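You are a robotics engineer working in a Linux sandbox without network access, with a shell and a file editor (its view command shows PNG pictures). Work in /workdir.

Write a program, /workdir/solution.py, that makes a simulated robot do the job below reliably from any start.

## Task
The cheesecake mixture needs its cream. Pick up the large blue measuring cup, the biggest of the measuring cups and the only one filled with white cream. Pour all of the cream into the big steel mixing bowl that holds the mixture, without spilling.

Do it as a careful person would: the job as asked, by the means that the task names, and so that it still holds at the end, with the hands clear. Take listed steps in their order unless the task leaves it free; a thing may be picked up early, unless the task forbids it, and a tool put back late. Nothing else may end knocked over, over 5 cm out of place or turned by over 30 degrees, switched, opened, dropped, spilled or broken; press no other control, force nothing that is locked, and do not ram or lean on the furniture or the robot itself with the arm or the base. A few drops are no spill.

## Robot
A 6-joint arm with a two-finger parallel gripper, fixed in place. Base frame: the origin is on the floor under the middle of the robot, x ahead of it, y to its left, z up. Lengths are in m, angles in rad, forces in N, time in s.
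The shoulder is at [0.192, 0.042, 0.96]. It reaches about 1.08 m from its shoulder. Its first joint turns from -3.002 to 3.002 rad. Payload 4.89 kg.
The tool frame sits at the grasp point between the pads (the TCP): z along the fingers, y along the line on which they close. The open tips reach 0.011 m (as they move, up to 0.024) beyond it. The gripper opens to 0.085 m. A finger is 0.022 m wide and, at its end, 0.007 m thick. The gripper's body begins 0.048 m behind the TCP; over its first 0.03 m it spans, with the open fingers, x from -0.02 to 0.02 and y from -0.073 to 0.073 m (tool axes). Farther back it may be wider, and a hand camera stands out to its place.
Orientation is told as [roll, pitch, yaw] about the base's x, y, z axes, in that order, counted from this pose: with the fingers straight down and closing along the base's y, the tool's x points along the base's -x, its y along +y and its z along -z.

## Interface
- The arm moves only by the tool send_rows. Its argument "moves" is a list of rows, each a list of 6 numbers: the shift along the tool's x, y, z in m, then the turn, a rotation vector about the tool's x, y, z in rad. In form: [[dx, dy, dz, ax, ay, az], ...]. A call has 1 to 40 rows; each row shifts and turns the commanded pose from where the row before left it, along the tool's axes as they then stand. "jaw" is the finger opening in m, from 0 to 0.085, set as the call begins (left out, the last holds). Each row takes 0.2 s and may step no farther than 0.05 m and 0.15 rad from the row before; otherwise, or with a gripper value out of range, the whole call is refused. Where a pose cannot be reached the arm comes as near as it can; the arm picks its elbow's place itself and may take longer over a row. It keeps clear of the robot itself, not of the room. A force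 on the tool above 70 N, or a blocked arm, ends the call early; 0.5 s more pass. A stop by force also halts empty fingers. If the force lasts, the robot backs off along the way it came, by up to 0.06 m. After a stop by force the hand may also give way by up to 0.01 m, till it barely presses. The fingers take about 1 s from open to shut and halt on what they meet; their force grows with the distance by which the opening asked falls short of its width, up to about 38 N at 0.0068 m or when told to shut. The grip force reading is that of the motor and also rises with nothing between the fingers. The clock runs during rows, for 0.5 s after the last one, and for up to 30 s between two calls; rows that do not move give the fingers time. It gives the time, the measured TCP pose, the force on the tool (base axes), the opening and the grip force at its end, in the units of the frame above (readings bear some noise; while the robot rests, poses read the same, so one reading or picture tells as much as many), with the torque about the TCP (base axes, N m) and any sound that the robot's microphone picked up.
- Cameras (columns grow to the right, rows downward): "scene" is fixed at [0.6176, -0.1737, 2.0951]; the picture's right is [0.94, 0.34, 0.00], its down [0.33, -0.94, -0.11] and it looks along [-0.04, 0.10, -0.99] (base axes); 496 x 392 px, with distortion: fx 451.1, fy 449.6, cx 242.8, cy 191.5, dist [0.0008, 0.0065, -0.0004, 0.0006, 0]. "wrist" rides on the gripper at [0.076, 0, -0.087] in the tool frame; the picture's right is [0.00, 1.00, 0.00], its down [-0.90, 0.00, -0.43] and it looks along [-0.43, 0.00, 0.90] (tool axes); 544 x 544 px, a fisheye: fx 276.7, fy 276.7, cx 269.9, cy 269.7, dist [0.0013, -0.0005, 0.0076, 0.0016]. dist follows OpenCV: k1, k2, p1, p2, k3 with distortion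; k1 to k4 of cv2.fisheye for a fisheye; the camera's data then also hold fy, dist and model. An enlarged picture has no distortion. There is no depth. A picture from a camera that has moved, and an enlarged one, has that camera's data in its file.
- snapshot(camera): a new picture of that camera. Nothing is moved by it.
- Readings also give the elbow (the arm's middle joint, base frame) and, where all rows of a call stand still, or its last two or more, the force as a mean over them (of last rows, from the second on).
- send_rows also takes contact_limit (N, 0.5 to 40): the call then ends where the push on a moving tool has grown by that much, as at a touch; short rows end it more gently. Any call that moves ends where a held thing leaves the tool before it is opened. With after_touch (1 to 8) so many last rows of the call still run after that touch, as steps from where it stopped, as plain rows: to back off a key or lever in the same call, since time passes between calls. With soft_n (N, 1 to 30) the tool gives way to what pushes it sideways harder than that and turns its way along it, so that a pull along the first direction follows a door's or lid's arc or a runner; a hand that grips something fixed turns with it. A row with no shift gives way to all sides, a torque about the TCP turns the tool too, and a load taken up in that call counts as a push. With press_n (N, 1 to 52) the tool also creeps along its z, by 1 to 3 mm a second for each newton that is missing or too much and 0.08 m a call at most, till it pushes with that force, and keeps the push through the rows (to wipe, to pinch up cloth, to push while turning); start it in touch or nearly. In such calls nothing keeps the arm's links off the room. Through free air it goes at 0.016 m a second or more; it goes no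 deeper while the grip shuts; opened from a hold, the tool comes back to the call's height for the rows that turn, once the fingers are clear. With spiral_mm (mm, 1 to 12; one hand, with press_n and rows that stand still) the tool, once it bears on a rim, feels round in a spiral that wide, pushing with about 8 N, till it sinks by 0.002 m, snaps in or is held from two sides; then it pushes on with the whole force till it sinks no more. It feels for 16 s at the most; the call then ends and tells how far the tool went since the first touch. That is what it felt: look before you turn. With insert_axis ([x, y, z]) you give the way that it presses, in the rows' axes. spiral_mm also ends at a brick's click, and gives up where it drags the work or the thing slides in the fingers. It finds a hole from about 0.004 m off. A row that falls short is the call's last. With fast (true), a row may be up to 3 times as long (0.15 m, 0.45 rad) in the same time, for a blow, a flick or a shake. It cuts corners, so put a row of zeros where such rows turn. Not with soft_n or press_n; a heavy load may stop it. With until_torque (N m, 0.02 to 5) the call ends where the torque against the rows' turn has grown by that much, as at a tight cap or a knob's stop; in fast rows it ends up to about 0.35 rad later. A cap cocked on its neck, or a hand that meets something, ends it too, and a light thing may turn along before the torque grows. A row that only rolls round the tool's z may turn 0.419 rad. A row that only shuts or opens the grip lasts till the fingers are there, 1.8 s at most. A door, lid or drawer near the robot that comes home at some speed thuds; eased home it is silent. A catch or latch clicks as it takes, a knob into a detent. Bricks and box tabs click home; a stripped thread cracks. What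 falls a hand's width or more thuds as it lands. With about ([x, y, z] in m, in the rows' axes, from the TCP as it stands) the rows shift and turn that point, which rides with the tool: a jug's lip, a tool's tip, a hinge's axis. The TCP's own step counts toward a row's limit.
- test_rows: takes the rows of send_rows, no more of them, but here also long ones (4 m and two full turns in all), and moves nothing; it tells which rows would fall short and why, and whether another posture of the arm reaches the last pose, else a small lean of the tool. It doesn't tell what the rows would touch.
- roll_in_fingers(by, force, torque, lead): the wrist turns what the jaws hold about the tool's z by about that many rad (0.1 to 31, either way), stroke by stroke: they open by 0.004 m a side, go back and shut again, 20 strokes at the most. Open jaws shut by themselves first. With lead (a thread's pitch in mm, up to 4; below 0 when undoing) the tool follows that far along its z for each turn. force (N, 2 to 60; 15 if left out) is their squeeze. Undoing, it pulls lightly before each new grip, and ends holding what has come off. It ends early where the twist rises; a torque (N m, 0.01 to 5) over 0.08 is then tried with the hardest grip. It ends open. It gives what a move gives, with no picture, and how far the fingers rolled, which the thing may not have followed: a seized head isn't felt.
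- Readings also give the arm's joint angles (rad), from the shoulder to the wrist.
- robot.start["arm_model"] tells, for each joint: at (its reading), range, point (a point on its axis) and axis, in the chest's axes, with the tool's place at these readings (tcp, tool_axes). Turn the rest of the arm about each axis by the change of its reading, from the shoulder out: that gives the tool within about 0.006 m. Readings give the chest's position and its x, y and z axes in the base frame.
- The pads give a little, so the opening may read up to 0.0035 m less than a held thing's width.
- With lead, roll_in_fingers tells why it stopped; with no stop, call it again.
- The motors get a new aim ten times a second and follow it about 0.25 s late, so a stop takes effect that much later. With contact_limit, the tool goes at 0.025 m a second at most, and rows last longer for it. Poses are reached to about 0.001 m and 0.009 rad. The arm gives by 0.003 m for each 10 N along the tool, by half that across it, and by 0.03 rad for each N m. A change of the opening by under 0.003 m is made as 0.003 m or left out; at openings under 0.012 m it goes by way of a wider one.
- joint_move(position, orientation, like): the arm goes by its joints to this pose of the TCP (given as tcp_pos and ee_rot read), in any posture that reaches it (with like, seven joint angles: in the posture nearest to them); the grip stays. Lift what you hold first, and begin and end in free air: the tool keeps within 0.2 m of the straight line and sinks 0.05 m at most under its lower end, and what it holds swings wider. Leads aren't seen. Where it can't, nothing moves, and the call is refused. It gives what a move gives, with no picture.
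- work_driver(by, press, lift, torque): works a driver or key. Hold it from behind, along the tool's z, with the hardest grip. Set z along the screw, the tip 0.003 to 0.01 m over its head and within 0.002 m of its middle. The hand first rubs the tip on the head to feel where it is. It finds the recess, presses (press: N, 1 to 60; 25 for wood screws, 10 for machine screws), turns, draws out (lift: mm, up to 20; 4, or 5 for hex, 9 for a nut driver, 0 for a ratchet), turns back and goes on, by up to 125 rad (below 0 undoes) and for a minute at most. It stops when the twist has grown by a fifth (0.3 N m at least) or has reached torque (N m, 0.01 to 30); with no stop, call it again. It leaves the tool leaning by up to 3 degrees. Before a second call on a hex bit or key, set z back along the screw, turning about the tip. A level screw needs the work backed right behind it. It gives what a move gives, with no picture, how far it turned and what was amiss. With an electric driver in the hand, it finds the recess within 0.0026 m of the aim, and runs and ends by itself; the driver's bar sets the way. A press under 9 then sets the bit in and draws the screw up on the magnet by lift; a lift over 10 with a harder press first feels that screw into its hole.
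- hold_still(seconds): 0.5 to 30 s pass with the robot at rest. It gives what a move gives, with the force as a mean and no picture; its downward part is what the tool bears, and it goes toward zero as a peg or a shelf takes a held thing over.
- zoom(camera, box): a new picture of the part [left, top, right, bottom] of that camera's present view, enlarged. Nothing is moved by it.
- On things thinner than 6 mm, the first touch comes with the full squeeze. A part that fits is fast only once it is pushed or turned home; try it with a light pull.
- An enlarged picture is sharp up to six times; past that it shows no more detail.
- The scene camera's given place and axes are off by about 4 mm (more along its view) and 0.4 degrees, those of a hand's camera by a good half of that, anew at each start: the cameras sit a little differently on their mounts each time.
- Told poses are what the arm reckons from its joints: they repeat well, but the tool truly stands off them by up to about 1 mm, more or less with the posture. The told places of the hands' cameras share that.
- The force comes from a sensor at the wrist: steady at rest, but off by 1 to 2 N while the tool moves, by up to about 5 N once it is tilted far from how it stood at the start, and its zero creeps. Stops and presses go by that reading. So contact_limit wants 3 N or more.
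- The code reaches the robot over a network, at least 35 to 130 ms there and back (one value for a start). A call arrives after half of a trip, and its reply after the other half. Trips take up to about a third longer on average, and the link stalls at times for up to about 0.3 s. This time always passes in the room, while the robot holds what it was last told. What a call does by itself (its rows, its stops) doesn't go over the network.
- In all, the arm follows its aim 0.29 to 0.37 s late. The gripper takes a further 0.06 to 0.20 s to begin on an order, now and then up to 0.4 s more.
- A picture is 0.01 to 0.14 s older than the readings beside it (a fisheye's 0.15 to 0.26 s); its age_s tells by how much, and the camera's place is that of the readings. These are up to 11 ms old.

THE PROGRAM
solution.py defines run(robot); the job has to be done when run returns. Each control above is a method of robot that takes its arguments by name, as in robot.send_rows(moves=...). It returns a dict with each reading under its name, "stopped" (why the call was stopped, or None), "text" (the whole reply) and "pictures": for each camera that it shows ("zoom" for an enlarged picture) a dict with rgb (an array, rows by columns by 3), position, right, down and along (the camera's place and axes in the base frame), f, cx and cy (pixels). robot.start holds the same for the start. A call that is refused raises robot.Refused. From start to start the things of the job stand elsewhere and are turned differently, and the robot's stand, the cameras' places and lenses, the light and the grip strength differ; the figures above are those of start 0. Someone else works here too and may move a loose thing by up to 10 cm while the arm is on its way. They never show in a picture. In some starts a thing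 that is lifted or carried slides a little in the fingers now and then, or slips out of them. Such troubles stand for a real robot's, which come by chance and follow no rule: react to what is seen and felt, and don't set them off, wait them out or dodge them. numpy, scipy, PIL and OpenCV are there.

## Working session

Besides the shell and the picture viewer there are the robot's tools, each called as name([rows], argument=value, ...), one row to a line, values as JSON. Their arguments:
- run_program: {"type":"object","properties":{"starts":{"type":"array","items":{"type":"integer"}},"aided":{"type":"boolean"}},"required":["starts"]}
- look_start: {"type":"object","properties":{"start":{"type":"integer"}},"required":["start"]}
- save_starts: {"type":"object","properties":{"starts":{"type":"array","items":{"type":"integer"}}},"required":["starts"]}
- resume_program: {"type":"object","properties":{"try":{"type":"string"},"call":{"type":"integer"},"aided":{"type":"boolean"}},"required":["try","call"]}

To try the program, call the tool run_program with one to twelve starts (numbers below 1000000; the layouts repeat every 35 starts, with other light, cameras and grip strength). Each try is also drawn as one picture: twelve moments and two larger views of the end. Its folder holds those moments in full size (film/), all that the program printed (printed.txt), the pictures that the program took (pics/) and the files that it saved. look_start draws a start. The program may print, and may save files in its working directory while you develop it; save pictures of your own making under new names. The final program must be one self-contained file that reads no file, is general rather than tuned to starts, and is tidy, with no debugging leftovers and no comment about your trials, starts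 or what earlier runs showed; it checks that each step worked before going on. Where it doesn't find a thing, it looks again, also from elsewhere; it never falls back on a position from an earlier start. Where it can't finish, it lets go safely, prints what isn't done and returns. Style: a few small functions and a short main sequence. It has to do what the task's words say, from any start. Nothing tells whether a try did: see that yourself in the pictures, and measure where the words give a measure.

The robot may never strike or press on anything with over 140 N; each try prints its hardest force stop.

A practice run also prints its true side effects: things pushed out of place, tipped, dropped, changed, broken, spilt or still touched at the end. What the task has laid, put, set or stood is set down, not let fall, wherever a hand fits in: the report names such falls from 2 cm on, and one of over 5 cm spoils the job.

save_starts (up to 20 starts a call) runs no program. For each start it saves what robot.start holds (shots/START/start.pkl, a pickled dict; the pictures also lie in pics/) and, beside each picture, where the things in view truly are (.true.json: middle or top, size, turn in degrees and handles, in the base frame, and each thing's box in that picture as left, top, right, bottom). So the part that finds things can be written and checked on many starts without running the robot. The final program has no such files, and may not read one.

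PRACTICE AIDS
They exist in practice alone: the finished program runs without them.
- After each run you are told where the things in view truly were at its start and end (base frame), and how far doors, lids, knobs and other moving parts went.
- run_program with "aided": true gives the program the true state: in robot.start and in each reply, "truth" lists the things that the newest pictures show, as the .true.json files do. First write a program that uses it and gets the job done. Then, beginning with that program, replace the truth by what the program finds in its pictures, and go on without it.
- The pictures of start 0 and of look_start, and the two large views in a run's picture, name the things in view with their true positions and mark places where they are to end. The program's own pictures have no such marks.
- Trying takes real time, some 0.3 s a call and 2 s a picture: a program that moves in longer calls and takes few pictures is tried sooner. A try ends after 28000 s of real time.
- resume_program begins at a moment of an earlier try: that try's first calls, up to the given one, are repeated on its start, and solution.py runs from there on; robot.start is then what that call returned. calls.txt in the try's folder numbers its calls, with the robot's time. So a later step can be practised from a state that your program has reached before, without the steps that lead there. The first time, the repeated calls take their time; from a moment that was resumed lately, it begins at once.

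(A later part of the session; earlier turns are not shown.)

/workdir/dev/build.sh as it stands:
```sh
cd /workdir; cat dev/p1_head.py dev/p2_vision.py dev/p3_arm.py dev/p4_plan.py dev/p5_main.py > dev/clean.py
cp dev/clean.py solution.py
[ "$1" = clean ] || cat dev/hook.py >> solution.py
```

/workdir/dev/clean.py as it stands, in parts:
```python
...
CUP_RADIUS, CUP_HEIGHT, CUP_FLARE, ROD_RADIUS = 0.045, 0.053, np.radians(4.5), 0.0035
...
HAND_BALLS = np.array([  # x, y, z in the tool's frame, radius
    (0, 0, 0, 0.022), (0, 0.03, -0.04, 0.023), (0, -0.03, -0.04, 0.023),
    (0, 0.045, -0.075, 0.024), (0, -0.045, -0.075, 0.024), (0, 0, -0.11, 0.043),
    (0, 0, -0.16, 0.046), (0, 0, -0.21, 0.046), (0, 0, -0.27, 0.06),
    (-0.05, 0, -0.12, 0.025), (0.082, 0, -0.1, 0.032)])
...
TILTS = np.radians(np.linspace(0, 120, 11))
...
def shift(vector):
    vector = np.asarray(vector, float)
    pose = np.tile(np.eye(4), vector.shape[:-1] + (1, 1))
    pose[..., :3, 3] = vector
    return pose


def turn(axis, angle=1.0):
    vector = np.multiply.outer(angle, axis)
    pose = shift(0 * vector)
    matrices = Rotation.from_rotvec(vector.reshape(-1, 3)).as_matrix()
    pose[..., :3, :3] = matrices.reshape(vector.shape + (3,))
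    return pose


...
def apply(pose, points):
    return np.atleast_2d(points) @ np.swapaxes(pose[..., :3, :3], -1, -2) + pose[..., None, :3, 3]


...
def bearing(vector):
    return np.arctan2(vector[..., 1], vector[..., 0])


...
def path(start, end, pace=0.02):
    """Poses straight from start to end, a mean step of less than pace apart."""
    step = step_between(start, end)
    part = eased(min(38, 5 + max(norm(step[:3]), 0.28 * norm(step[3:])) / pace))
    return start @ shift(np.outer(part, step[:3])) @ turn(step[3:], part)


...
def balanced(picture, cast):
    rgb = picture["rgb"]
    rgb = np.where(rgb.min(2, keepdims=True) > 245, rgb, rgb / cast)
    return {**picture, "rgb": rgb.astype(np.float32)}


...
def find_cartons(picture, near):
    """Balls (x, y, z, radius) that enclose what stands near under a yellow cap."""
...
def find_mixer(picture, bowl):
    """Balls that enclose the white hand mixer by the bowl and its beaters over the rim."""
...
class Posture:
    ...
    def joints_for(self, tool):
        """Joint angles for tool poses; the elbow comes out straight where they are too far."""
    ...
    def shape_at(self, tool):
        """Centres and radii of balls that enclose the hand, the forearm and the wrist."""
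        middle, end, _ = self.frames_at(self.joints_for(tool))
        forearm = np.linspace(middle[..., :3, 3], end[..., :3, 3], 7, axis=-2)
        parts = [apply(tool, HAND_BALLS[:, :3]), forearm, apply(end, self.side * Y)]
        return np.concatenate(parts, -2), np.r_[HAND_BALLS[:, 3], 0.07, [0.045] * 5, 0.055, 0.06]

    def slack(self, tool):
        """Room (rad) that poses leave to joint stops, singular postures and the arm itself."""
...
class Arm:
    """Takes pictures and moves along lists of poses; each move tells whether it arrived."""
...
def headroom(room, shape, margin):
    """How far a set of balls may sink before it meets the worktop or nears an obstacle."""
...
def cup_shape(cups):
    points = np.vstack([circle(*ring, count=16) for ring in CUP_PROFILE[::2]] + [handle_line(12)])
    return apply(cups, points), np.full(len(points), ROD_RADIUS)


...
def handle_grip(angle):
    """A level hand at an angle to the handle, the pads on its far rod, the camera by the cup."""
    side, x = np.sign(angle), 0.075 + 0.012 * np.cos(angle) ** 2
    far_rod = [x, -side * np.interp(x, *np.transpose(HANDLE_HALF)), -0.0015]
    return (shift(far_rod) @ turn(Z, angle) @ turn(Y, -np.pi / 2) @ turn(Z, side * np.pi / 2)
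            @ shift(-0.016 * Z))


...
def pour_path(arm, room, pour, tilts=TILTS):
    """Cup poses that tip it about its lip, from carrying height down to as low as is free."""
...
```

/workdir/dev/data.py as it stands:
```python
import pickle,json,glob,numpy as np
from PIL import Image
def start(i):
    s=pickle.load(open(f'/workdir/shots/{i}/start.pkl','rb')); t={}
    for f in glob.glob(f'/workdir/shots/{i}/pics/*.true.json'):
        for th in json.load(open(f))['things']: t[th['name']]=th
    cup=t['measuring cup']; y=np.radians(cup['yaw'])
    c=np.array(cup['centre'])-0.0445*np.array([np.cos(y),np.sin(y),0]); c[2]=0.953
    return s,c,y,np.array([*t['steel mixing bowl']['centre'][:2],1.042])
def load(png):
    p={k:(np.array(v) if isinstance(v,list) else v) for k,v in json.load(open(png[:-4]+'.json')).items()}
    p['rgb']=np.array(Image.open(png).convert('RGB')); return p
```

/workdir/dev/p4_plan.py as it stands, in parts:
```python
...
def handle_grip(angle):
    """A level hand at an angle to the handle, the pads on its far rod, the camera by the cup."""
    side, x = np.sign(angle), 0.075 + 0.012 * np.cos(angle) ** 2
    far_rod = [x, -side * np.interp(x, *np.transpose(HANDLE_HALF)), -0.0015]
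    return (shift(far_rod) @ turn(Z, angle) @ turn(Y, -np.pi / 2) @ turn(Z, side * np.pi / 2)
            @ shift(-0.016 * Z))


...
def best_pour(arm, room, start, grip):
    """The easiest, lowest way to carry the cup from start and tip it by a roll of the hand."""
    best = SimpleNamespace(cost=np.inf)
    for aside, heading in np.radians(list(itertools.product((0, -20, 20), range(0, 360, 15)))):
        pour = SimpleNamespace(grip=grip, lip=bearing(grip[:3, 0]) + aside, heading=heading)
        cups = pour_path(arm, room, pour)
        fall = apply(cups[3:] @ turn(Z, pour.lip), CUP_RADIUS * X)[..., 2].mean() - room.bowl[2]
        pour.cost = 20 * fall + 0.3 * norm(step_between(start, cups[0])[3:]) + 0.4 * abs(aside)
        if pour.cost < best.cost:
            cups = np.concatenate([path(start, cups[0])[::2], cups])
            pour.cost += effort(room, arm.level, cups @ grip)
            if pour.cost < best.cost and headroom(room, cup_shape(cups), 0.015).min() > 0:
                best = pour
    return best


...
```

View /workdir/start0/pics/000_scene.png

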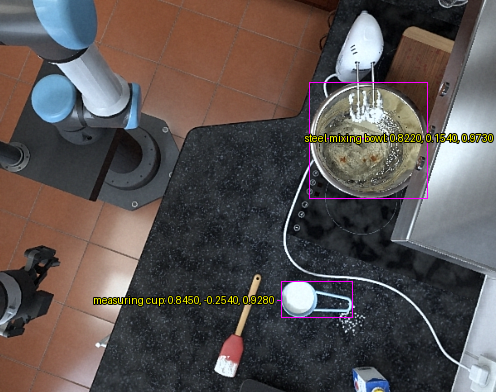

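```bash
cd /workdir && sh dev/build.sh clean && cat > dev/t4.py <<'EOF'
import sys,time; sys.path.insert(0,'dev')
from data import *
from clean import *
NS=SimpleNamespace
D=lambda a: round(float(np.degrees(a)))
for i in range(35):
    s,c,y,B=start(i)
    arm=Arm(NS(start=s))
    print(i,'base',arm.base.round(2),'bowl',(B-arm.base)[:2].round(2),'r%.2f'%norm((B-arm.base)[:2]),'cup',(c-arm.base)[:2].round(2),'r%.2f'%norm((c-arm.base)[:2]),'relbowl',(c-B)[:2].round(2),'yaw',D(y))
EOF
python3 dev/t4.py
```

```text
0 base [0.06 0.   0.96] bowl [0.76 0.15] r0.78 cup [ 0.74 -0.26] r0.79 relbowl [-0.02 -0.42] yaw 13
1 base [0.06 0.   0.96] bowl [0.76 0.2 ] r0.79 cup [ 0.92 -0.25] r0.95 relbowl [ 0.16 -0.46] yaw 176
2 base [ 0.06 -0.    0.96] bowl [0.71 0.2 ] r0.74 cup [ 0.72 -0.2 ] r0.75 relbowl [ 0.01 -0.41] yaw -80
3 base [0.06 0.   0.96] bowl [0.71 0.15] r0.73 cup [ 0.74 -0.3 ] r0.80 relbowl [ 0.03 -0.45] yaw 4
4 base [ 0.06 -0.    0.96] bowl [0.76 0.2 ] r0.79 cup [ 0.9  -0.17] r0.91 relbowl [ 0.13 -0.38] yaw 5
5 base [0.06 0.   0.96] bowl [0.76 0.2 ] r0.79 cup [ 0.8  -0.19] r0.83 relbowl [ 0.04 -0.4 ] yaw -66
6 base [0.06 0.   0.96] bowl [0.76 0.1 ] r0.77 cup [ 0.76 -0.4 ] r0.86 relbowl [-0.  -0.5] yaw 56
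7 base [0.06 0.   0.96] bowl [0.76 0.15] r0.78 cup [ 0.86 -0.32] r0.92 relbowl [ 0.09 -0.47] yaw -124
8 base [0.06 0.   0.96] bowl [0.71 0.2 ] r0.74 cup [ 0.77 -0.19] r0.79 relbowl [ 0.06 -0.4 ] yaw 61
9 base [0.06 0.   0.96] bowl [0.76 0.15] r0.78 cup [ 0.78 -0.38] r0.86 relbowl [ 0.01 -0.53] yaw 42
10 base [ 0.06 -0.    0.96] bowl [0.76 0.2 ] r0.79 cup [ 0.81 -0.24] r0.84 relbowl [ 0.04 -0.45] yaw 138
11 base [ 0.06 -0.    0.96] bowl [0.66 0.25] r0.71 cup [ 0.86 -0.16] r0.88 relbowl [ 0.2  -0.42] yaw 35
12 base [ 0.06 -0.    0.96] bowl [0.66 0.25] r0.71 cup [ 0.86 -0.15] r0.87 relbowl [ 0.19 -0.41] yaw 19
13 base [ 0.06 -0.    0.96] bowl [0.76 0.2 ] r0.79 cup [ 0.86 -0.18] r0.88 relbowl [ 0.1  -0.38] yaw -133
14 base [0.06 0.   0.96] bowl [0.76 0.15] r0.78 cup [ 0.82 -0.36] r0.90 relbowl [ 0.06 -0.51] yaw 160
15 base [ 0.06 -0.    0.96] bowl [0.71 0.2 ] r0.74 cup [ 0.9  -0.17] r0.91 relbowl [ 0.19 -0.37] yaw -159
16 base [0.06 0.   0.96] bowl [0.66 0.45] r0.80 cup [0.88 0.01] r0.88 relbowl [ 0.22 -0.45] yaw 15
17 base [ 0.06 -0.    0.96] bowl [0.71 0.15] r0.73 cup [ 0.79 -0.25] r0.83 relbowl [ 0.08 -0.41] yaw 140
18 base [0.06 0.   0.96] bowl [0.81 0.15] r0.83 cup [ 0.79 -0.28] r0.84 relbowl [-0.02 -0.43] yaw -42
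19 base [ 0.06 -0.    0.96] bowl [0.76 0.15] r0.78 cup [ 0.77 -0.28] r0.82 relbowl [ 0.01 -0.43] yaw -14
20 base [0.06 0.   0.96] bowl [0.71 0.15] r0.73 cup [ 0.9  -0.29] r0.94 relbowl [ 0.18 -0.44] yaw 4
21 base [ 0.06 -0.    0.96] bowl [0.76 0.15] r0.78 cup [ 0.87 -0.34] r0.94 relbowl [ 0.11 -0.49] yaw 177
22 base [ 0.06 -0.    0.96] bowl [0.76 0.2 ] r0.79 cup [ 0.81 -0.18] r0.83 relbowl [ 0.05 -0.38] yaw -141
23 base [ 0.06 -0.    0.96] bowl [0.81 0.15] r0.83 cup [ 0.84 -0.24] r0.88 relbowl [ 0.03 -0.39] yaw 7
24 base [0.06 0.   0.96] bowl [0.71 0.2 ] r0.74 cup [ 0.89 -0.2 ] r0.91 relbowl [ 0.17 -0.4 ] yaw 150
25 base [0.06 0.   0.96] bowl [0.76 0.2 ] r0.79 cup [ 0.98 -0.23] r1.00 relbowl [ 0.21 -0.43] yaw -4
26 base [0.06 0.   0.96] bowl [0.76 0.2 ] r0.79 cup [ 0.79 -0.2 ] r0.82 relbowl [ 0.03 -0.4 ] yaw 93
27 base [0.06 0.   0.96] bowl [0.76 0.15] r0.78 cup [ 0.83 -0.26] r0.87 relbowl [ 0.06 -0.42] yaw -162
28 base [0.06 0.   0.96] bowl [0.76 0.1 ] r0.77 cup [ 0.96 -0.28] r1.00 relbowl [ 0.19 -0.39] yaw -158
29 base [0.06 0.   0.96] bowl [0.76 0.2 ] r0.79 cup [ 0.98 -0.21] r1.00 relbowl [ 0.21 -0.41] yaw -11
30 base [0.06 0.   0.96] bowl [0.71 0.15] r0.73 cup [ 0.73 -0.43] r0.85 relbowl [ 0.02 -0.58] yaw -2
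31 base [0.06 0.   0.96] bowl [0.71 0.1 ] r0.72 cup [ 0.81 -0.28] r0.86 relbowl [ 0.1  -0.39] yaw 163
32 base [0.06 0.   0.96] bowl [0.76 0.15] r0.78 cup [ 0.8 -0.3] r0.86 relbowl [ 0.04 -0.46] yaw 57
33 base [ 0.06 -0.    0.96] bowl [0.76 0.1 ] r0.77 cup [ 0.73 -0.47] r0.87 relbowl [-0.04 -0.58] yaw 4
34 base [ 0.06 -0.    0.96] bowl [0.81 0.15] r0.83 cup [ 0.86 -0.39] r0.94 relbowl [ 0.05 -0.54] yaw 174
```

```bash
cd /workdir && cat > dev/t4.py <<'EOF'
import sys,time; sys.path.insert(0,'dev')
from data import *
from clean import *
NS=SimpleNamespace
D=lambda a: round(float(np.degrees(a)))
i=int(sys.argv[1])
s,c,y,B=start(i)
arm=Arm(NS(start=s)); p=balanced(s['pictures']['scene'],arm.casts['scene'])
room=NS(bowl=B,mixer=find_mixer(p,B),cartons=find_cartons(p,c),touched=[],cup=shift(c)@turn(Z,y))
P=arm.level
def parts(tool):
    joints=P.joints_for(tool)
    stops=np.minimum(joints-P.limits[0],P.limits[1]-joints).min(0)
    centres, radii = P.shape_at(tool); n=len(HAND_BALLS)
    gaps = norm(centres[..., :n, None, :] - centres[..., None, n:-1, :], axis=-1)
    own = (gaps - radii[:n, None] - radii[n:-1]).min()
    return 'stop j%d %.2f elb %.2f swp %.2f own %.3f'%(stops.argmin(),stops.min(),(joints[:,2]-0.2).min(),(1.2-abs(abs(joints[:,4])-np.pi/2)).min(),own)
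print(P.limits.round(2),P.upper,P.fore,P.side,P.wrist,P.hand)
for phi in map(int,sys.argv[2:]):
    grip=handle_grip(np.radians(phi))
    for heading in range(0,360,15):
        pour=NS(grip=grip,lip=bearing(grip[:3,0]),heading=np.radians(heading))
        cups=pour_path(arm,room,pour); T=cups@grip
        fall = apply(cups @ turn(Z, pour.lip), CUP_RADIUS * X)[:,0, 2] - room.bowl[2]
        f=D(bearing(T[0,:3,2]))
        if abs(f)<100: print(phi,heading,'fingers',f,(fall[[0,2,3,4,6,8,10]]*100).round().astype(int),parts(T),'hr %.3f %.3f'%(headroom(room,P.shape_at(T),0.012).min(),headroom(room,cup_shape(cups),0.015).min()))
EOF
python3 dev/t4.py 2 65 -65
```

```text
[[-2.97 -1.66  0.03 -1.15 -2.97 -3.05]
 [ 2.97  1.95  2.86  4.76  2.97  3.05]] 0.42501453574393355 0.39191890403057117 0.13399583 0.10002859999999997 0.24206019999999998
65 0 fingers 90 [12  9  8  6  4  2  2] stop j2 0.61 elb 0.44 swp -0.07 own 0.032 hr 0.016 0.024
65 180 fingers -90 [24 22 20 18 15 14 15] stop j2 -0.03 elb -0.20 swp -0.03 own -0.053 hr -0.034 0.153
65 195 fingers -75 [24 22 20 18 15 15 16] stop j4 -0.04 elb -0.20 swp -0.24 own -0.063 hr -0.024 0.154
65 210 fingers -60 [14 11 10  8  7  6  6] stop j4 -0.09 elb -0.20 swp -0.29 own -0.028 hr 0.015 0.066
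65 225 fingers -45 [17 14 12 10  7  6  5] stop j2 -0.03 elb -0.20 swp -0.05 own -0.016 hr 0.015 0.060
65 240 fingers -30 [15 13 10  8  6  4  3] stop j5 0.02 elb 0.48 swp 0.21 own 0.013 hr 0.015 0.027
65 255 fingers -15 [16 13 11  9  7  5  3] stop j5 0.02 elb 0.87 swp 0.51 own 0.030 hr 0.018 0.023
65 270 fingers 0 [14 12 10  9  7  5  3] stop j5 0.02 elb 1.18 swp 0.85 own 0.054 hr 0.019 0.021
65 285 fingers 15 [12 11  9  9  8  6  4] stop j5 0.02 elb 1.34 swp 0.77 own 0.045 hr 0.024 0.012
65 300 fingers 30 [12 11  9  9  8  6  4] stop j5 0.02 elb 1.32 swp 0.40 own 0.038 hr 0.026 0.012
65 315 fingers 45 [12 11 10  9  7  5  3] stop j5 0.02 elb 1.15 swp 0.08 own 0.033 hr 0.024 0.013
65 330 fingers 60 [12 11 10  9  7  5  3] stop j5 0.02 elb 0.90 swp -0.20 own 0.031 hr 0.020 0.015
65 345 fingers 75 [12 10  9  8  6  3  2] stop j3 0.88 elb 0.87 swp -0.30 own 0.025 hr 0.017 0.024
-65 0 fingers -90 [26 24 22 19 16 14 15] stop j2 -0.03 elb -0.20 swp 0.00 own -0.055 hr -0.012 0.142
-65 15 fingers -75 [23 21 19 17 15 14 14] stop j2 -0.03 elb -0.20 swp -0.22 own -0.063 hr -0.003 0.143
-65 30 fingers -60 [12  9  7  6  6  6  7] stop j4 -0.08 elb -0.20 swp -0.28 own -0.028 hr 0.015 0.053
-65 45 fingers -45 [12  8  6  4  4  5  6] stop j5 0.02 elb 0.52 swp -0.01 own -0.015 hr 0.016 0.030
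-65 60 fingers -30 [12  8  6  4  3  3  4] stop j5 0.02 elb 0.93 swp 0.29 own 0.016 hr 0.019 0.028
-65 75 fingers -15 [12  8  6  5  3  2  2] stop j5 0.02 elb 1.21 swp 0.63 own 0.050 hr 0.016 0.027
-65 90 fingers 0 [12  8  6  5  3  2  2] stop j5 0.02 elb 1.38 swp 0.99 own 0.050 hr 0.016 0.027
-65 105 fingers 15 [12  8  6  4  3  2  2] stop j5 0.02 elb 1.40 swp 0.61 own 0.042 hr 0.015 0.028
-65 120 fingers 30 [12  8  6  5  3  2  2] stop j5 0.02 elb 1.20 swp 0.29 own 0.036 hr 0.015 0.028
-65 135 fingers 45 [12  8  6  5  3  2  2] stop j5 0.02 elb 0.92 swp 0.02 own 0.033 hr 0.015 0.027
-65 150 fingers 60 [12  8  6  5  3  2  2] stop j5 0.02 elb 0.51 swp -0.22 own 0.031 hr 0.015 0.028
-65 165 fingers 75 [12  8  6  4  2  2  2] stop j2 0.49 elb 0.33 swp -0.31 own 0.031 hr 0.016 0.028
-65 180 fingers 90 [12  8  6  4  2  2  2] stop j2 -0.03 elb -0.20 swp -0.10 own 0.032 hr 0.016 0.026
```

```bash
cd /workdir && cat > dev/t4.py <<'EOF'
import sys,time; sys.path.insert(0,'dev')
from data import *
from clean import *
NS=SimpleNamespace
D=lambda a: round(float(np.degrees(a)))
i=int(sys.argv[1])
s,c,y,B=start(i)
arm=Arm(NS(start=s)); p=balanced(s['pictures']['scene'],arm.casts['scene'])
room=NS(bowl=B,mixer=find_mixer(p,B),cartons=find_cartons(p,c),touched=[],cup=shift(c)@turn(Z,y))
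P=arm.level
def parts(tool):
    joints=P.joints_for(tool)
    stops=np.minimum(joints-P.limits[0],P.limits[1]-joints).min(0)
    centres, radii = P.shape_at(tool); n=len(HAND_BALLS)
    gaps = norm(centres[..., :n, None, :] - centres[..., None, n:-1, :], axis=-1)
    own = (gaps - radii[:n, None] - radii[n:-1]).min()
    return 'stop j%d %.2f elb %.2f swp %.2f own %.3f top %.2f'%(stops.argmin(),stops.min(),(joints[:,2]-0.2).min(),(1.2-abs(abs(joints[:,4])-np.pi/2)).min(),own,(centres[...,2]+radii).max())
for phi in map(int,sys.argv[2:]):
    grip=handle_grip(np.radians(phi))
    for aside in (15,30,45,60,75,90):
      for heading in range(0,360,15):
        pour=NS(grip=grip,lip=bearing(grip[:3,0])+np.sign(phi)*np.radians(aside),heading=np.radians(heading))
        cups=pour_path(arm,room,pour); T=pour_path(arm,room,pour,np.linspace(0,TILTS[-1],60))@grip
        fall = apply(cups @ turn(Z, pour.lip), CUP_RADIUS * X)[:,0, 2] - room.bowl[2]
        f=D(bearing(T[0,:3,2]))
        if P.slack(T).min()>0.15: print(phi,aside,heading,'fingers',f,(fall[[0,2,3,4,6,8,10]]*100).round().astype(int),parts(T),'hr %.3f %.3f'%(headroom(room,P.shape_at(T),0.012).min(),headroom(room,cup_shape(cups),0.015).min()))
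EOF
python3 dev/t4.py 2 65 -65
```

```text
(no output)
```

```bash
cd /workdir && sed -i 's/if P.slack(T).min()>0.15: print/if abs(f)<50 and heading%30==0: print/' dev/t4.py && python3 dev/t4.py 2 -65 && cat >> dev/t4.py <<'EOF'
np.set_printoptions(precision=2,suppress=True)
for aside,heading in ((90,0),(45,45),(45,75)):
    pour=NS(grip=grip,lip=bearing(grip[:3,0])+np.sign(phi)*np.radians(aside),heading=np.radians(heading))
    print(P.joints_for(pour_path(arm,room,pour)@grip)[::2])
EOF
python3 dev/t4.py 2 -65 | tail -18
```

```text
-65 15 30 fingers -45 [12  8  5  4  2  3  4] stop j3 -0.72 elb -0.20 swp -0.14 own -0.092 top 1.44 hr 0.015 0.031
-65 15 60 fingers -15 [12  8  6  4  2  1  2] stop j5 -0.08 elb 0.40 swp 0.20 own 0.016 top 1.45 hr 0.018 0.028
-65 15 90 fingers 15 [12  8  6  5  3  1  0] stop j5 -0.08 elb 1.10 swp 0.60 own 0.042 top 1.45 hr 0.024 0.027
-65 15 120 fingers 45 [12  8  6  5  3  1  0] stop j5 -0.08 elb 0.82 swp 0.00 own 0.033 top 1.44 hr 0.020 0.027
-65 30 30 fingers -30 [12  8  5  4  2  2  2] stop j3 -0.76 elb -0.20 swp 0.09 own -0.073 top 1.45 hr 0.028 0.020
-65 30 60 fingers 0 [12  8  6  4  2  0  0] stop j3 -0.17 elb -0.20 swp 0.23 own -0.003 top 1.45 hr 0.019 0.023
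-65 30 90 fingers 30 [12  8  6  5  3  1  0] stop j5 -0.08 elb 0.67 swp 0.26 own 0.036 top 1.45 hr 0.042 0.027
-65 45 0 fingers -45 [12 10  8  6  4  2  2] stop j3 -0.88 elb -0.20 swp 0.03 own -0.062 top 1.44 hr 0.039 0.025
-65 45 30 fingers -15 [12  8  5  4  2  1  2] stop j3 -0.80 elb -0.20 swp 0.32 own -0.075 top 1.45 hr 0.060 0.019
-65 45 60 fingers 15 [12  8  6  4  2  1  0] stop j3 -0.50 elb -0.20 swp 0.33 own -0.017 top 1.48 hr 0.039 0.022
-65 45 90 fingers 45 [12  8  6  5  3  1  0] stop j3 -0.21 elb -0.20 swp -0.03 own 0.020 top 1.48 hr 0.053 0.027
-65 60 0 fingers -30 [12  9  8  6  4  2  2] stop j3 -0.89 elb -0.20 swp 0.41 own -0.047 top 1.47 hr 0.054 0.022
-65 60 30 fingers 0 [12  8  5  4  2  2  2] stop j3 -0.85 elb -0.20 swp 0.54 own -0.054 top 1.47 hr 0.067 0.020
-65 60 60 fingers 30 [12  8  6  4  2  0  0] stop j3 -0.75 elb -0.20 swp 0.25 own -0.023 top 1.48 hr 0.057 0.021
-65 75 0 fingers -15 [12  9  8  6  4  2  2] stop j3 -0.89 elb -0.20 swp 0.85 own -0.020 top 1.49 hr 0.056 0.023
-65 75 30 fingers 15 [12  8  5  4  2  2  2] stop j3 -0.85 elb -0.20 swp 0.62 own -0.027 top 1.47 hr 0.068 0.020
-65 75 60 fingers 45 [12  8  6  4  2  0  0] stop j3 -0.82 elb -0.20 swp -0.04 own -0.027 top 1.47 hr 0.078 0.023
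-65 75 330 fingers -45 [12 11 10  9  7  5  3] stop j3 -0.95 elb -0.20 swp -0.01 own -0.021 top 1.51 hr 0.045 0.015
-65 90 0 fingers 0 [12 10  8  6  4  2  2] stop j3 -0.90 elb -0.20 swp 1.10 own 0.006 top 1.48 hr 0.055 0.025
-65 90 30 fingers 30 [12  8  5  4  2  1  2] stop j3 -0.87 elb -0.20 swp 0.27 own 0.001 top 1.46 hr 0.057 0.019
-65 90 330 fingers -30 [12 11 10  9  7  5  3] stop j3 -0.94 elb -0.20 swp 0.36 own 0.026 top 1.50 hr 0.046 0.016
[[-0.1   0.03  1.87  0.33 -1.47 -1.57]
 [-0.09  0.14  1.49 -0.36 -1.49 -1.61]
 [-0.08  0.43  0.98 -1.   -1.52 -1.63]
 [-0.06  1.    0.   -1.83 -1.55 -1.63]
 [-0.05  1.12  0.    4.15 -1.58 -1.62]
 [-0.04  1.24  0.    3.86 -1.59 -1.61]]
[[-0.19  0.05  1.85  0.33 -1.38 -1.57]
 [-0.14  0.13  1.56 -0.18 -1.48 -1.9 ]
 [-0.02  0.33  1.18 -0.62 -1.72 -2.14]
 [ 0.11  0.7   0.56 -1.15 -2.   -2.28]
 [ 0.23  1.07  0.   -1.65 -2.26 -2.33]
 [ 0.3   1.2   0.   -1.92 -2.48 -2.28]]
[[-0.43  0.3   1.55  0.28 -0.62 -1.57]
 [-0.38  0.37  1.25 -0.37 -0.76 -2.2 ]
 [-0.24  0.46  0.99 -0.75 -1.1  -2.56]
 [-0.04  0.64  0.63 -1.04 -1.51 -2.77]
 [ 0.15  1.    0.   -1.42 -1.93 -2.91]
 [ 0.31  1.11  0.   -1.45 -2.32 -3.03]]
```

```bash
cd /workdir && cat dev/showfit.py dev/mont.py dev/rel.py && head -40 runs/015_start22/log.txt
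```

```text
import sys,pickle
sys.path.insert(0,'/workdir/dev')
from clean import *
from PIL import Image
# usage: showfit.py size ncols run:n,n,... ...
size,nc=int(sys.argv[1]),int(sys.argv[2]); tiles=[]
for a in sys.argv[3:]:
    d,ns=a.split(':'); st,out=pickle.load(open('runs/'+d+'/out.pkl','rb'))
    for o in out:
        if (ns=='w' and o['camera']=='wrist') or str(o['n']) in ns.split(','):
            im=np.ascontiguousarray(o['picture']['rgb']).copy()
            if 'fit' in o:
                for p in project(o['picture'],outline(o['picture'],o['fit'][0])[0]): cv2.circle(im,(int(p[0]),int(p[1])),1,(255,0,0),-1)
            c=o['truth'].get('measuring cup',{})
            cv2.putText(im,'%s %d tilt %s %s'%(d,o['n'],c.get('tilt'),'%.2f'%o['fit'][1] if 'fit' in o else ''),(5,20),0,0.7,(255,255,0),2)
            t=np.zeros((544,544,3),np.uint8); t[:im.shape[0],:im.shape[1]]=im[:544,:544]; tiles.append(cv2.resize(t,(size,size),interpolation=cv2.INTER_AREA))
while len(tiles)%nc: tiles.append(tiles[0]*0)
Image.fromarray(np.vstack([np.hstack(tiles[i:i+nc]) for i in range(0,len(tiles),nc)])).save('/tmp/a.png')
import sys,glob,os
from PIL import Image, ImageDraw
W=int(sys.argv[1]); nc=int(sys.argv[2])
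fs=[f for a in sys.argv[3:] for f in sorted(glob.glob(a))]
M=Image.new('RGB',(W*nc,W*((len(fs)+nc-1)//nc)))
for j,f in enumerate(fs):
    I=Image.open(f).convert('RGB'); I.thumbnail((W,W),Image.LANCZOS); ImageDraw.Draw(I).text((3,3),f.split('/')[1]+' '+os.path.basename(f)[:-4],fill='yellow'); M.paste(I,(j%nc*W,j//nc*W))
M.save('/tmp/a.png')
import sys,pickle
sys.path.insert(0,'/workdir/dev')
from clean import *
np.set_printoptions(precision=1,suppress=True,linewidth=200)
for d in sys.argv[1:]:
    st,out=pickle.load(open(d+'/out.pkl','rb')); print('==',d)
    for o in out:
        c=o['truth'].get('measuring cup')
        if o['camera']!='wrist' or not c or o['state']['grip_width']>0.06: continue
        tool=shift(o['state']['tcp_pos'])@turn(Rotation.from_euler('xyz',o['state']['ee_rot']).as_rotvec())@DOWN
        print(o['n'],'centre in tool mm',apply(inv(tool),np.array(c['centre']))[0]*1e3,'yaw',c['yaw'],'tilt',c['tilt'],'g in tool',(-tool[2,:3]).round(2).tolist(), c.get('foot_top_z'))
1 scene ([0.835, -0.209, 0.928], -141.0, 0)
    find_bowl [0.83   0.2078 1.042 ]
2 scene ([0.835, -0.209, 0.928], -141.0, 0)
    find_cup [ 0.8429 -0.2057  0.9275] [   0.    0. -141.]
    find_cartons [[1.037, -0.345, 1.0, 0.045]]
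3 move 19 7.7 [0.5959, -0.0087, 1.2217] [-2.5, -2.3, 5.0] 0.085 0.1  [-0.48, 0.1, -0.11]
4 move 0 9.8 [0.694, -0.0956, 1.4127] [-4.2, -4.3, 6.6] 0.085 0.0  [-0.69, 0.9, 0.33]
True [-0.721, 0.0, 0.0, 1.602, 1.011, -0.499, 0.005] [-0.7207  0.0001  1.6022  1.011  -0.4971  0.0065]
phi -80.0 0.8483014699942522
### cycle 0
5 move 25 15.7 [0.7693, -0.1952, 1.1234] [-1.3, -2.8, 1.7] 0.0335 0.1  [0.33, 0.06, 0.51]
6 move 10 18.5 [0.7691, -0.195, 0.9737] [-2.4, -2.8, 2.2] 0.0335 0.0  [0.39, 0.06, 0.62]
7 wrist ([0.835, -0.209, 0.928], -141.0, 0)
8 move 7 22.1 [0.8116, -0.232, 0.9513] [-2.2, -2.8, 1.8] 0.0335 0.1  [0.34, 0.02, 0.61]
9 wrist ([0.835, -0.209, 0.928], -141.0, 0)
10 move 8 24.6 [0.8196, -0.2261, 0.9705] [-2.7, -3.6, 1.7] 0.0335 0.4  [0.3, 0.12, 0.76]
11 wrist ([0.838, -0.209, 0.933], -140.0, 4)
12 move 1 26.2 [0.8197, -0.2259, 0.9707] [-2.0, -3.3, 2.6] 0.0066 37.8  [0.36, -0.04, 0.77]
13 wrist ([0.84, -0.208, 0.942], -140.0, 11)
14 move 7 28.6 [0.8119, -0.2323, 1.0015] [-2.8, -3.3, 0.8] 0.0066 37.4  [0.2, 0.3, 0.76]
15 wrist ([0.837, -0.215, 0.977], -143.0, 2)
16 move 15 32.5 [0.8108, -0.2319, 1.1585] [-3.0, -3.9, 0.8] 0.0066 37.5  [0.19, 0.29, 0.84]
17 wrist ([0.837, -0.215, 1.134], -143.0, 2)
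18 move 13 36.0 [0.8293, -0.1271, 1.1585] [-3.0, -4.6, 2.0] 0.0066 37.6  [0.15, 0.47, 0.93]
19 wrist ([0.849, -0.103, 1.134], -126.0, 2)
20 move 13 39.5 [0.8119, -0.2323, 1.158] [-2.5, -3.0, 1.0] 0.0066 37.3  [0.22, 0.32, 0.71]
21 wrist ([0.838, -0.215, 1.134], -143.0, 2)
22 move 15 43.4 [0.812, -0.2325, 1.0023] [-3.0, -3.8, 1.7] 0.0066 37.7  [0.28, 0.39, 0.84]
23 wrist ([0.838, -0.215, 0.978], -143.0, 2)
24 move 7 46.1 [0.8192, -0.2252, 0.9714] [-2.4, -3.5, 3.9] 0.0066 37.7  [0.43, 0.02, 0.74]
25 move 1 47.7 [0.8193, -0.2251, 0.9701] [-2.4, -3.4, 2.0] 0.0339 0.1  [0.34, 0.15, 0.76]
26 move 8 50.0 [0.8117, -0.2318, 0.9517] [-1.7, -3.0, 2.3] 0.0339 0.0  [0.4, 0.11, 0.58]
27 move 7 52.2 [0.7695, -0.1966, 0.9739] [-1.6, -2.6, 1.5] 0.0339 0.0  [0.32, 0.02, 0.51]
28 scene ([0.834, -0.212, 0.928], -143.0, 0)
### cycle 1
29 move 5 54.1 [0.7685, -0.1964, 0.9739] [-1.7, -3.3, 2.0] 0.0339 0.1  [0.4, 0.07, 0.59]
30 wrist ([0.834, -0.212, 0.928], -143.0, 0)
31 move 7 57.7 [0.8093, -0.2343, 0.9519] [-2.4, -2.9, 2.0] 0.0339 0.1  [0.36, 0.04, 0.61]
32 wrist ([0.834, -0.212, 0.928], -143.0, 0)
33 move 8 60.2 [0.8185, -0.2282, 0.9706] [-2.1, -3.4, 1.6] 0.0339 0.5  [0.32, 0.12, 0.72]
```

```bash
cd /workdir && python3 dev/showfit.py 400 3 015_start22:7,9,15
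```

```text
(no output)
```

View /tmp/a.png

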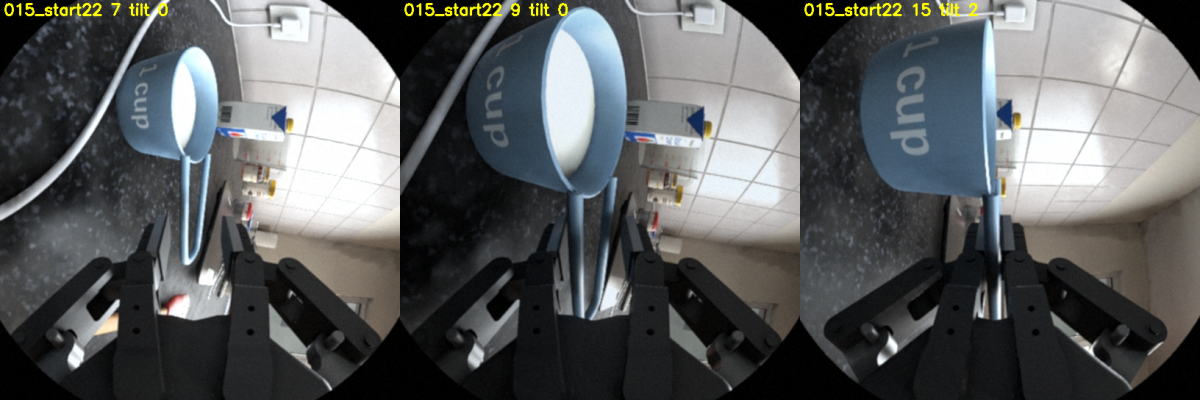

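```bash
cd /workdir && python3 - <<'EOF'
import re
p='dev/p4_plan.py'; s=open(p).read()
s=s.replace('''the pads on its far rod, the camera by the cup."""''','''the pads on its far rod.

    The camera rides on the side away from the cup, so that it rises as the cup is tipped.
    """''')
s=s.replace("turn(Z, side * np.pi / 2)\n            @ shift(-0.016 * Z))","turn(Z, -side * np.pi / 2)\n            @ shift(-0.014 * Z))")
s=s.replace("lip=bearing(grip[:3, 0]) + aside","lip=bearing(-grip[:3, 0]) + aside")
open(p,'w').write(s)
EOF
sh dev/build.sh clean; python3 dev/t2.py
```

```text
0 r0.79 33 TURN 80 d0.00 lean 5 phi 75 c0.0+1.6 fall [11  7  3] head 255 turn -3 2s
1 r0.95 -169 phi -45 c0.3+0.9 fall [6 2 0] head 75 turn 54 0s
2 r0.75 -64 phi -85 c1.1+1.6 fall [6 2 0] head 75 turn -10 0s
3 r0.80 26 TURN 80 d0.00 lean 10 phi 75 c0.0+1.6 fall [11  7  4] head 255 turn 6 2s
4 r0.91 16 TURN 80 d0.16 lean 27 phi 75 c0.0+1.6 fall [11  7  3] head 255 turn 5 4s
5 r0.83 -53 TURN -40 d0.05 lean 10 phi -75 c0.0+0.7 fall [6 3 0] head 90 turn 21 1s
6 r0.86 84 phi 75 c0.0+1.8 fall [11  7  3] head 255 turn 34 1s
7 r0.92 -104 phi -65 c0.0+0.7 fall [6 2 0] head 75 turn 14 1s
8 r0.79 75 TURN 20 d0.10 lean 5 phi 75 c0.0+1.6 fall [11  7  3] head 255 turn 9 2s
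9 r0.86 68 phi 85 c0.2+1.7 fall [10  7  3] head 255 turn 38 1s
10 r0.84 155 phi 45 c0.3+1.4 fall [9 8 4] head 285 turn 12 1s
11 r0.88 46 TURN 40 d0.00 lean 27 phi 85 c0.2+1.8 fall [10  7  4] head 270 turn 20 2s
12 r0.87 29 TURN 60 d0.00 lean 27 phi 85 c0.2+1.7 fall [10  7  4] head 270 turn 16 2s
13 r0.88 -121 phi -65 c0.0+0.7 fall [6 2 0] head 75 turn 23 1s
14 r0.90 -176 phi -35 c0.7+0.8 fall [6 2 0] head 105 turn 70 0s
15 r0.91 -148 phi -55 c0.1+0.8 fall [6 2 0] head 75 turn 39 1s
16 r0.88 14 TURN 80 d0.16 lean 27 phi 75 c0.0+1.6 fall [9 8 4] head 300 turn 40 6s
17 r0.83 158 phi 45 c0.4+1.4 fall [9 8 4] head 285 turn 10 1s
18 r0.84 -23 TURN -60 d0.00 lean 19 phi -85 c0.2+0.8 fall [6 3 0] head 90 turn 7 5s
19 r0.82 6 TURN 100 d0.00 lean 19 phi 75 c0.0+1.6 fall [11  7  3] head 255 turn 4 3s
20 r0.94 22 TURN 60 d0.16 lean 27 phi 75 c0.0+1.7 fall [11  7  3] head 255 turn 26 3s
21 r0.94 -162 phi -55 c0.1+0.9 fall [6 3 0] head 75 turn 63 1s
22 r0.83 -128 phi -65 c0.0+0.8 fall [6 2 0] head 75 turn 31 1s
23 r0.88 23 TURN 80 d0.05 lean 27 phi 75 c0.0+1.6 fall [11  7  3] head 255 turn 3 3s
24 r0.91 163 phi 35 c0.7+1.4 fall [10  8  4] head 285 turn 10 1s
25 r1.00 9 TURN 60 d0.16 lean 36 phi 85 c0.2+1.7 fall [10  7  3] head 255 turn 24 7s
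26 r0.82 107 phi 75 c0.0+1.6 fall [9 8 4] head 300 turn 42 1s
27 r0.87 -144 phi -65 c0.0+0.9 fall [6 2 0] head 75 turn 52 1s
28 r1.00 -142 phi -55 c0.1+0.8 fall [6 2 0] head 75 turn 38 1s
29 r1.00 1 TURN 80 d0.16 lean 36 phi 75 c0.0+1.7 fall [11  7  4] head 255 turn 21 3s
30 r0.85 28 TURN 40 d0.05 lean 19 phi 75 c0.0+1.9 fall [11  7  4] head 255 turn 52 3s
31 r0.86 -178 phi 35 c1.8+2.5 fall [10  8  4] head 285 turn -3 0s
32 r0.86 78 phi 85 c0.2+1.7 fall [10  7  3] head 255 turn 23 0s
33 r0.87 37 TURN 40 d0.00 lean 19 phi 75 c0.0+1.9 fall [11  7  4] head 255 turn 46 2s
34 r0.94 -162 phi -55 c0.1+1.0 fall [6 3 0] head 90 turn 81 1s
```

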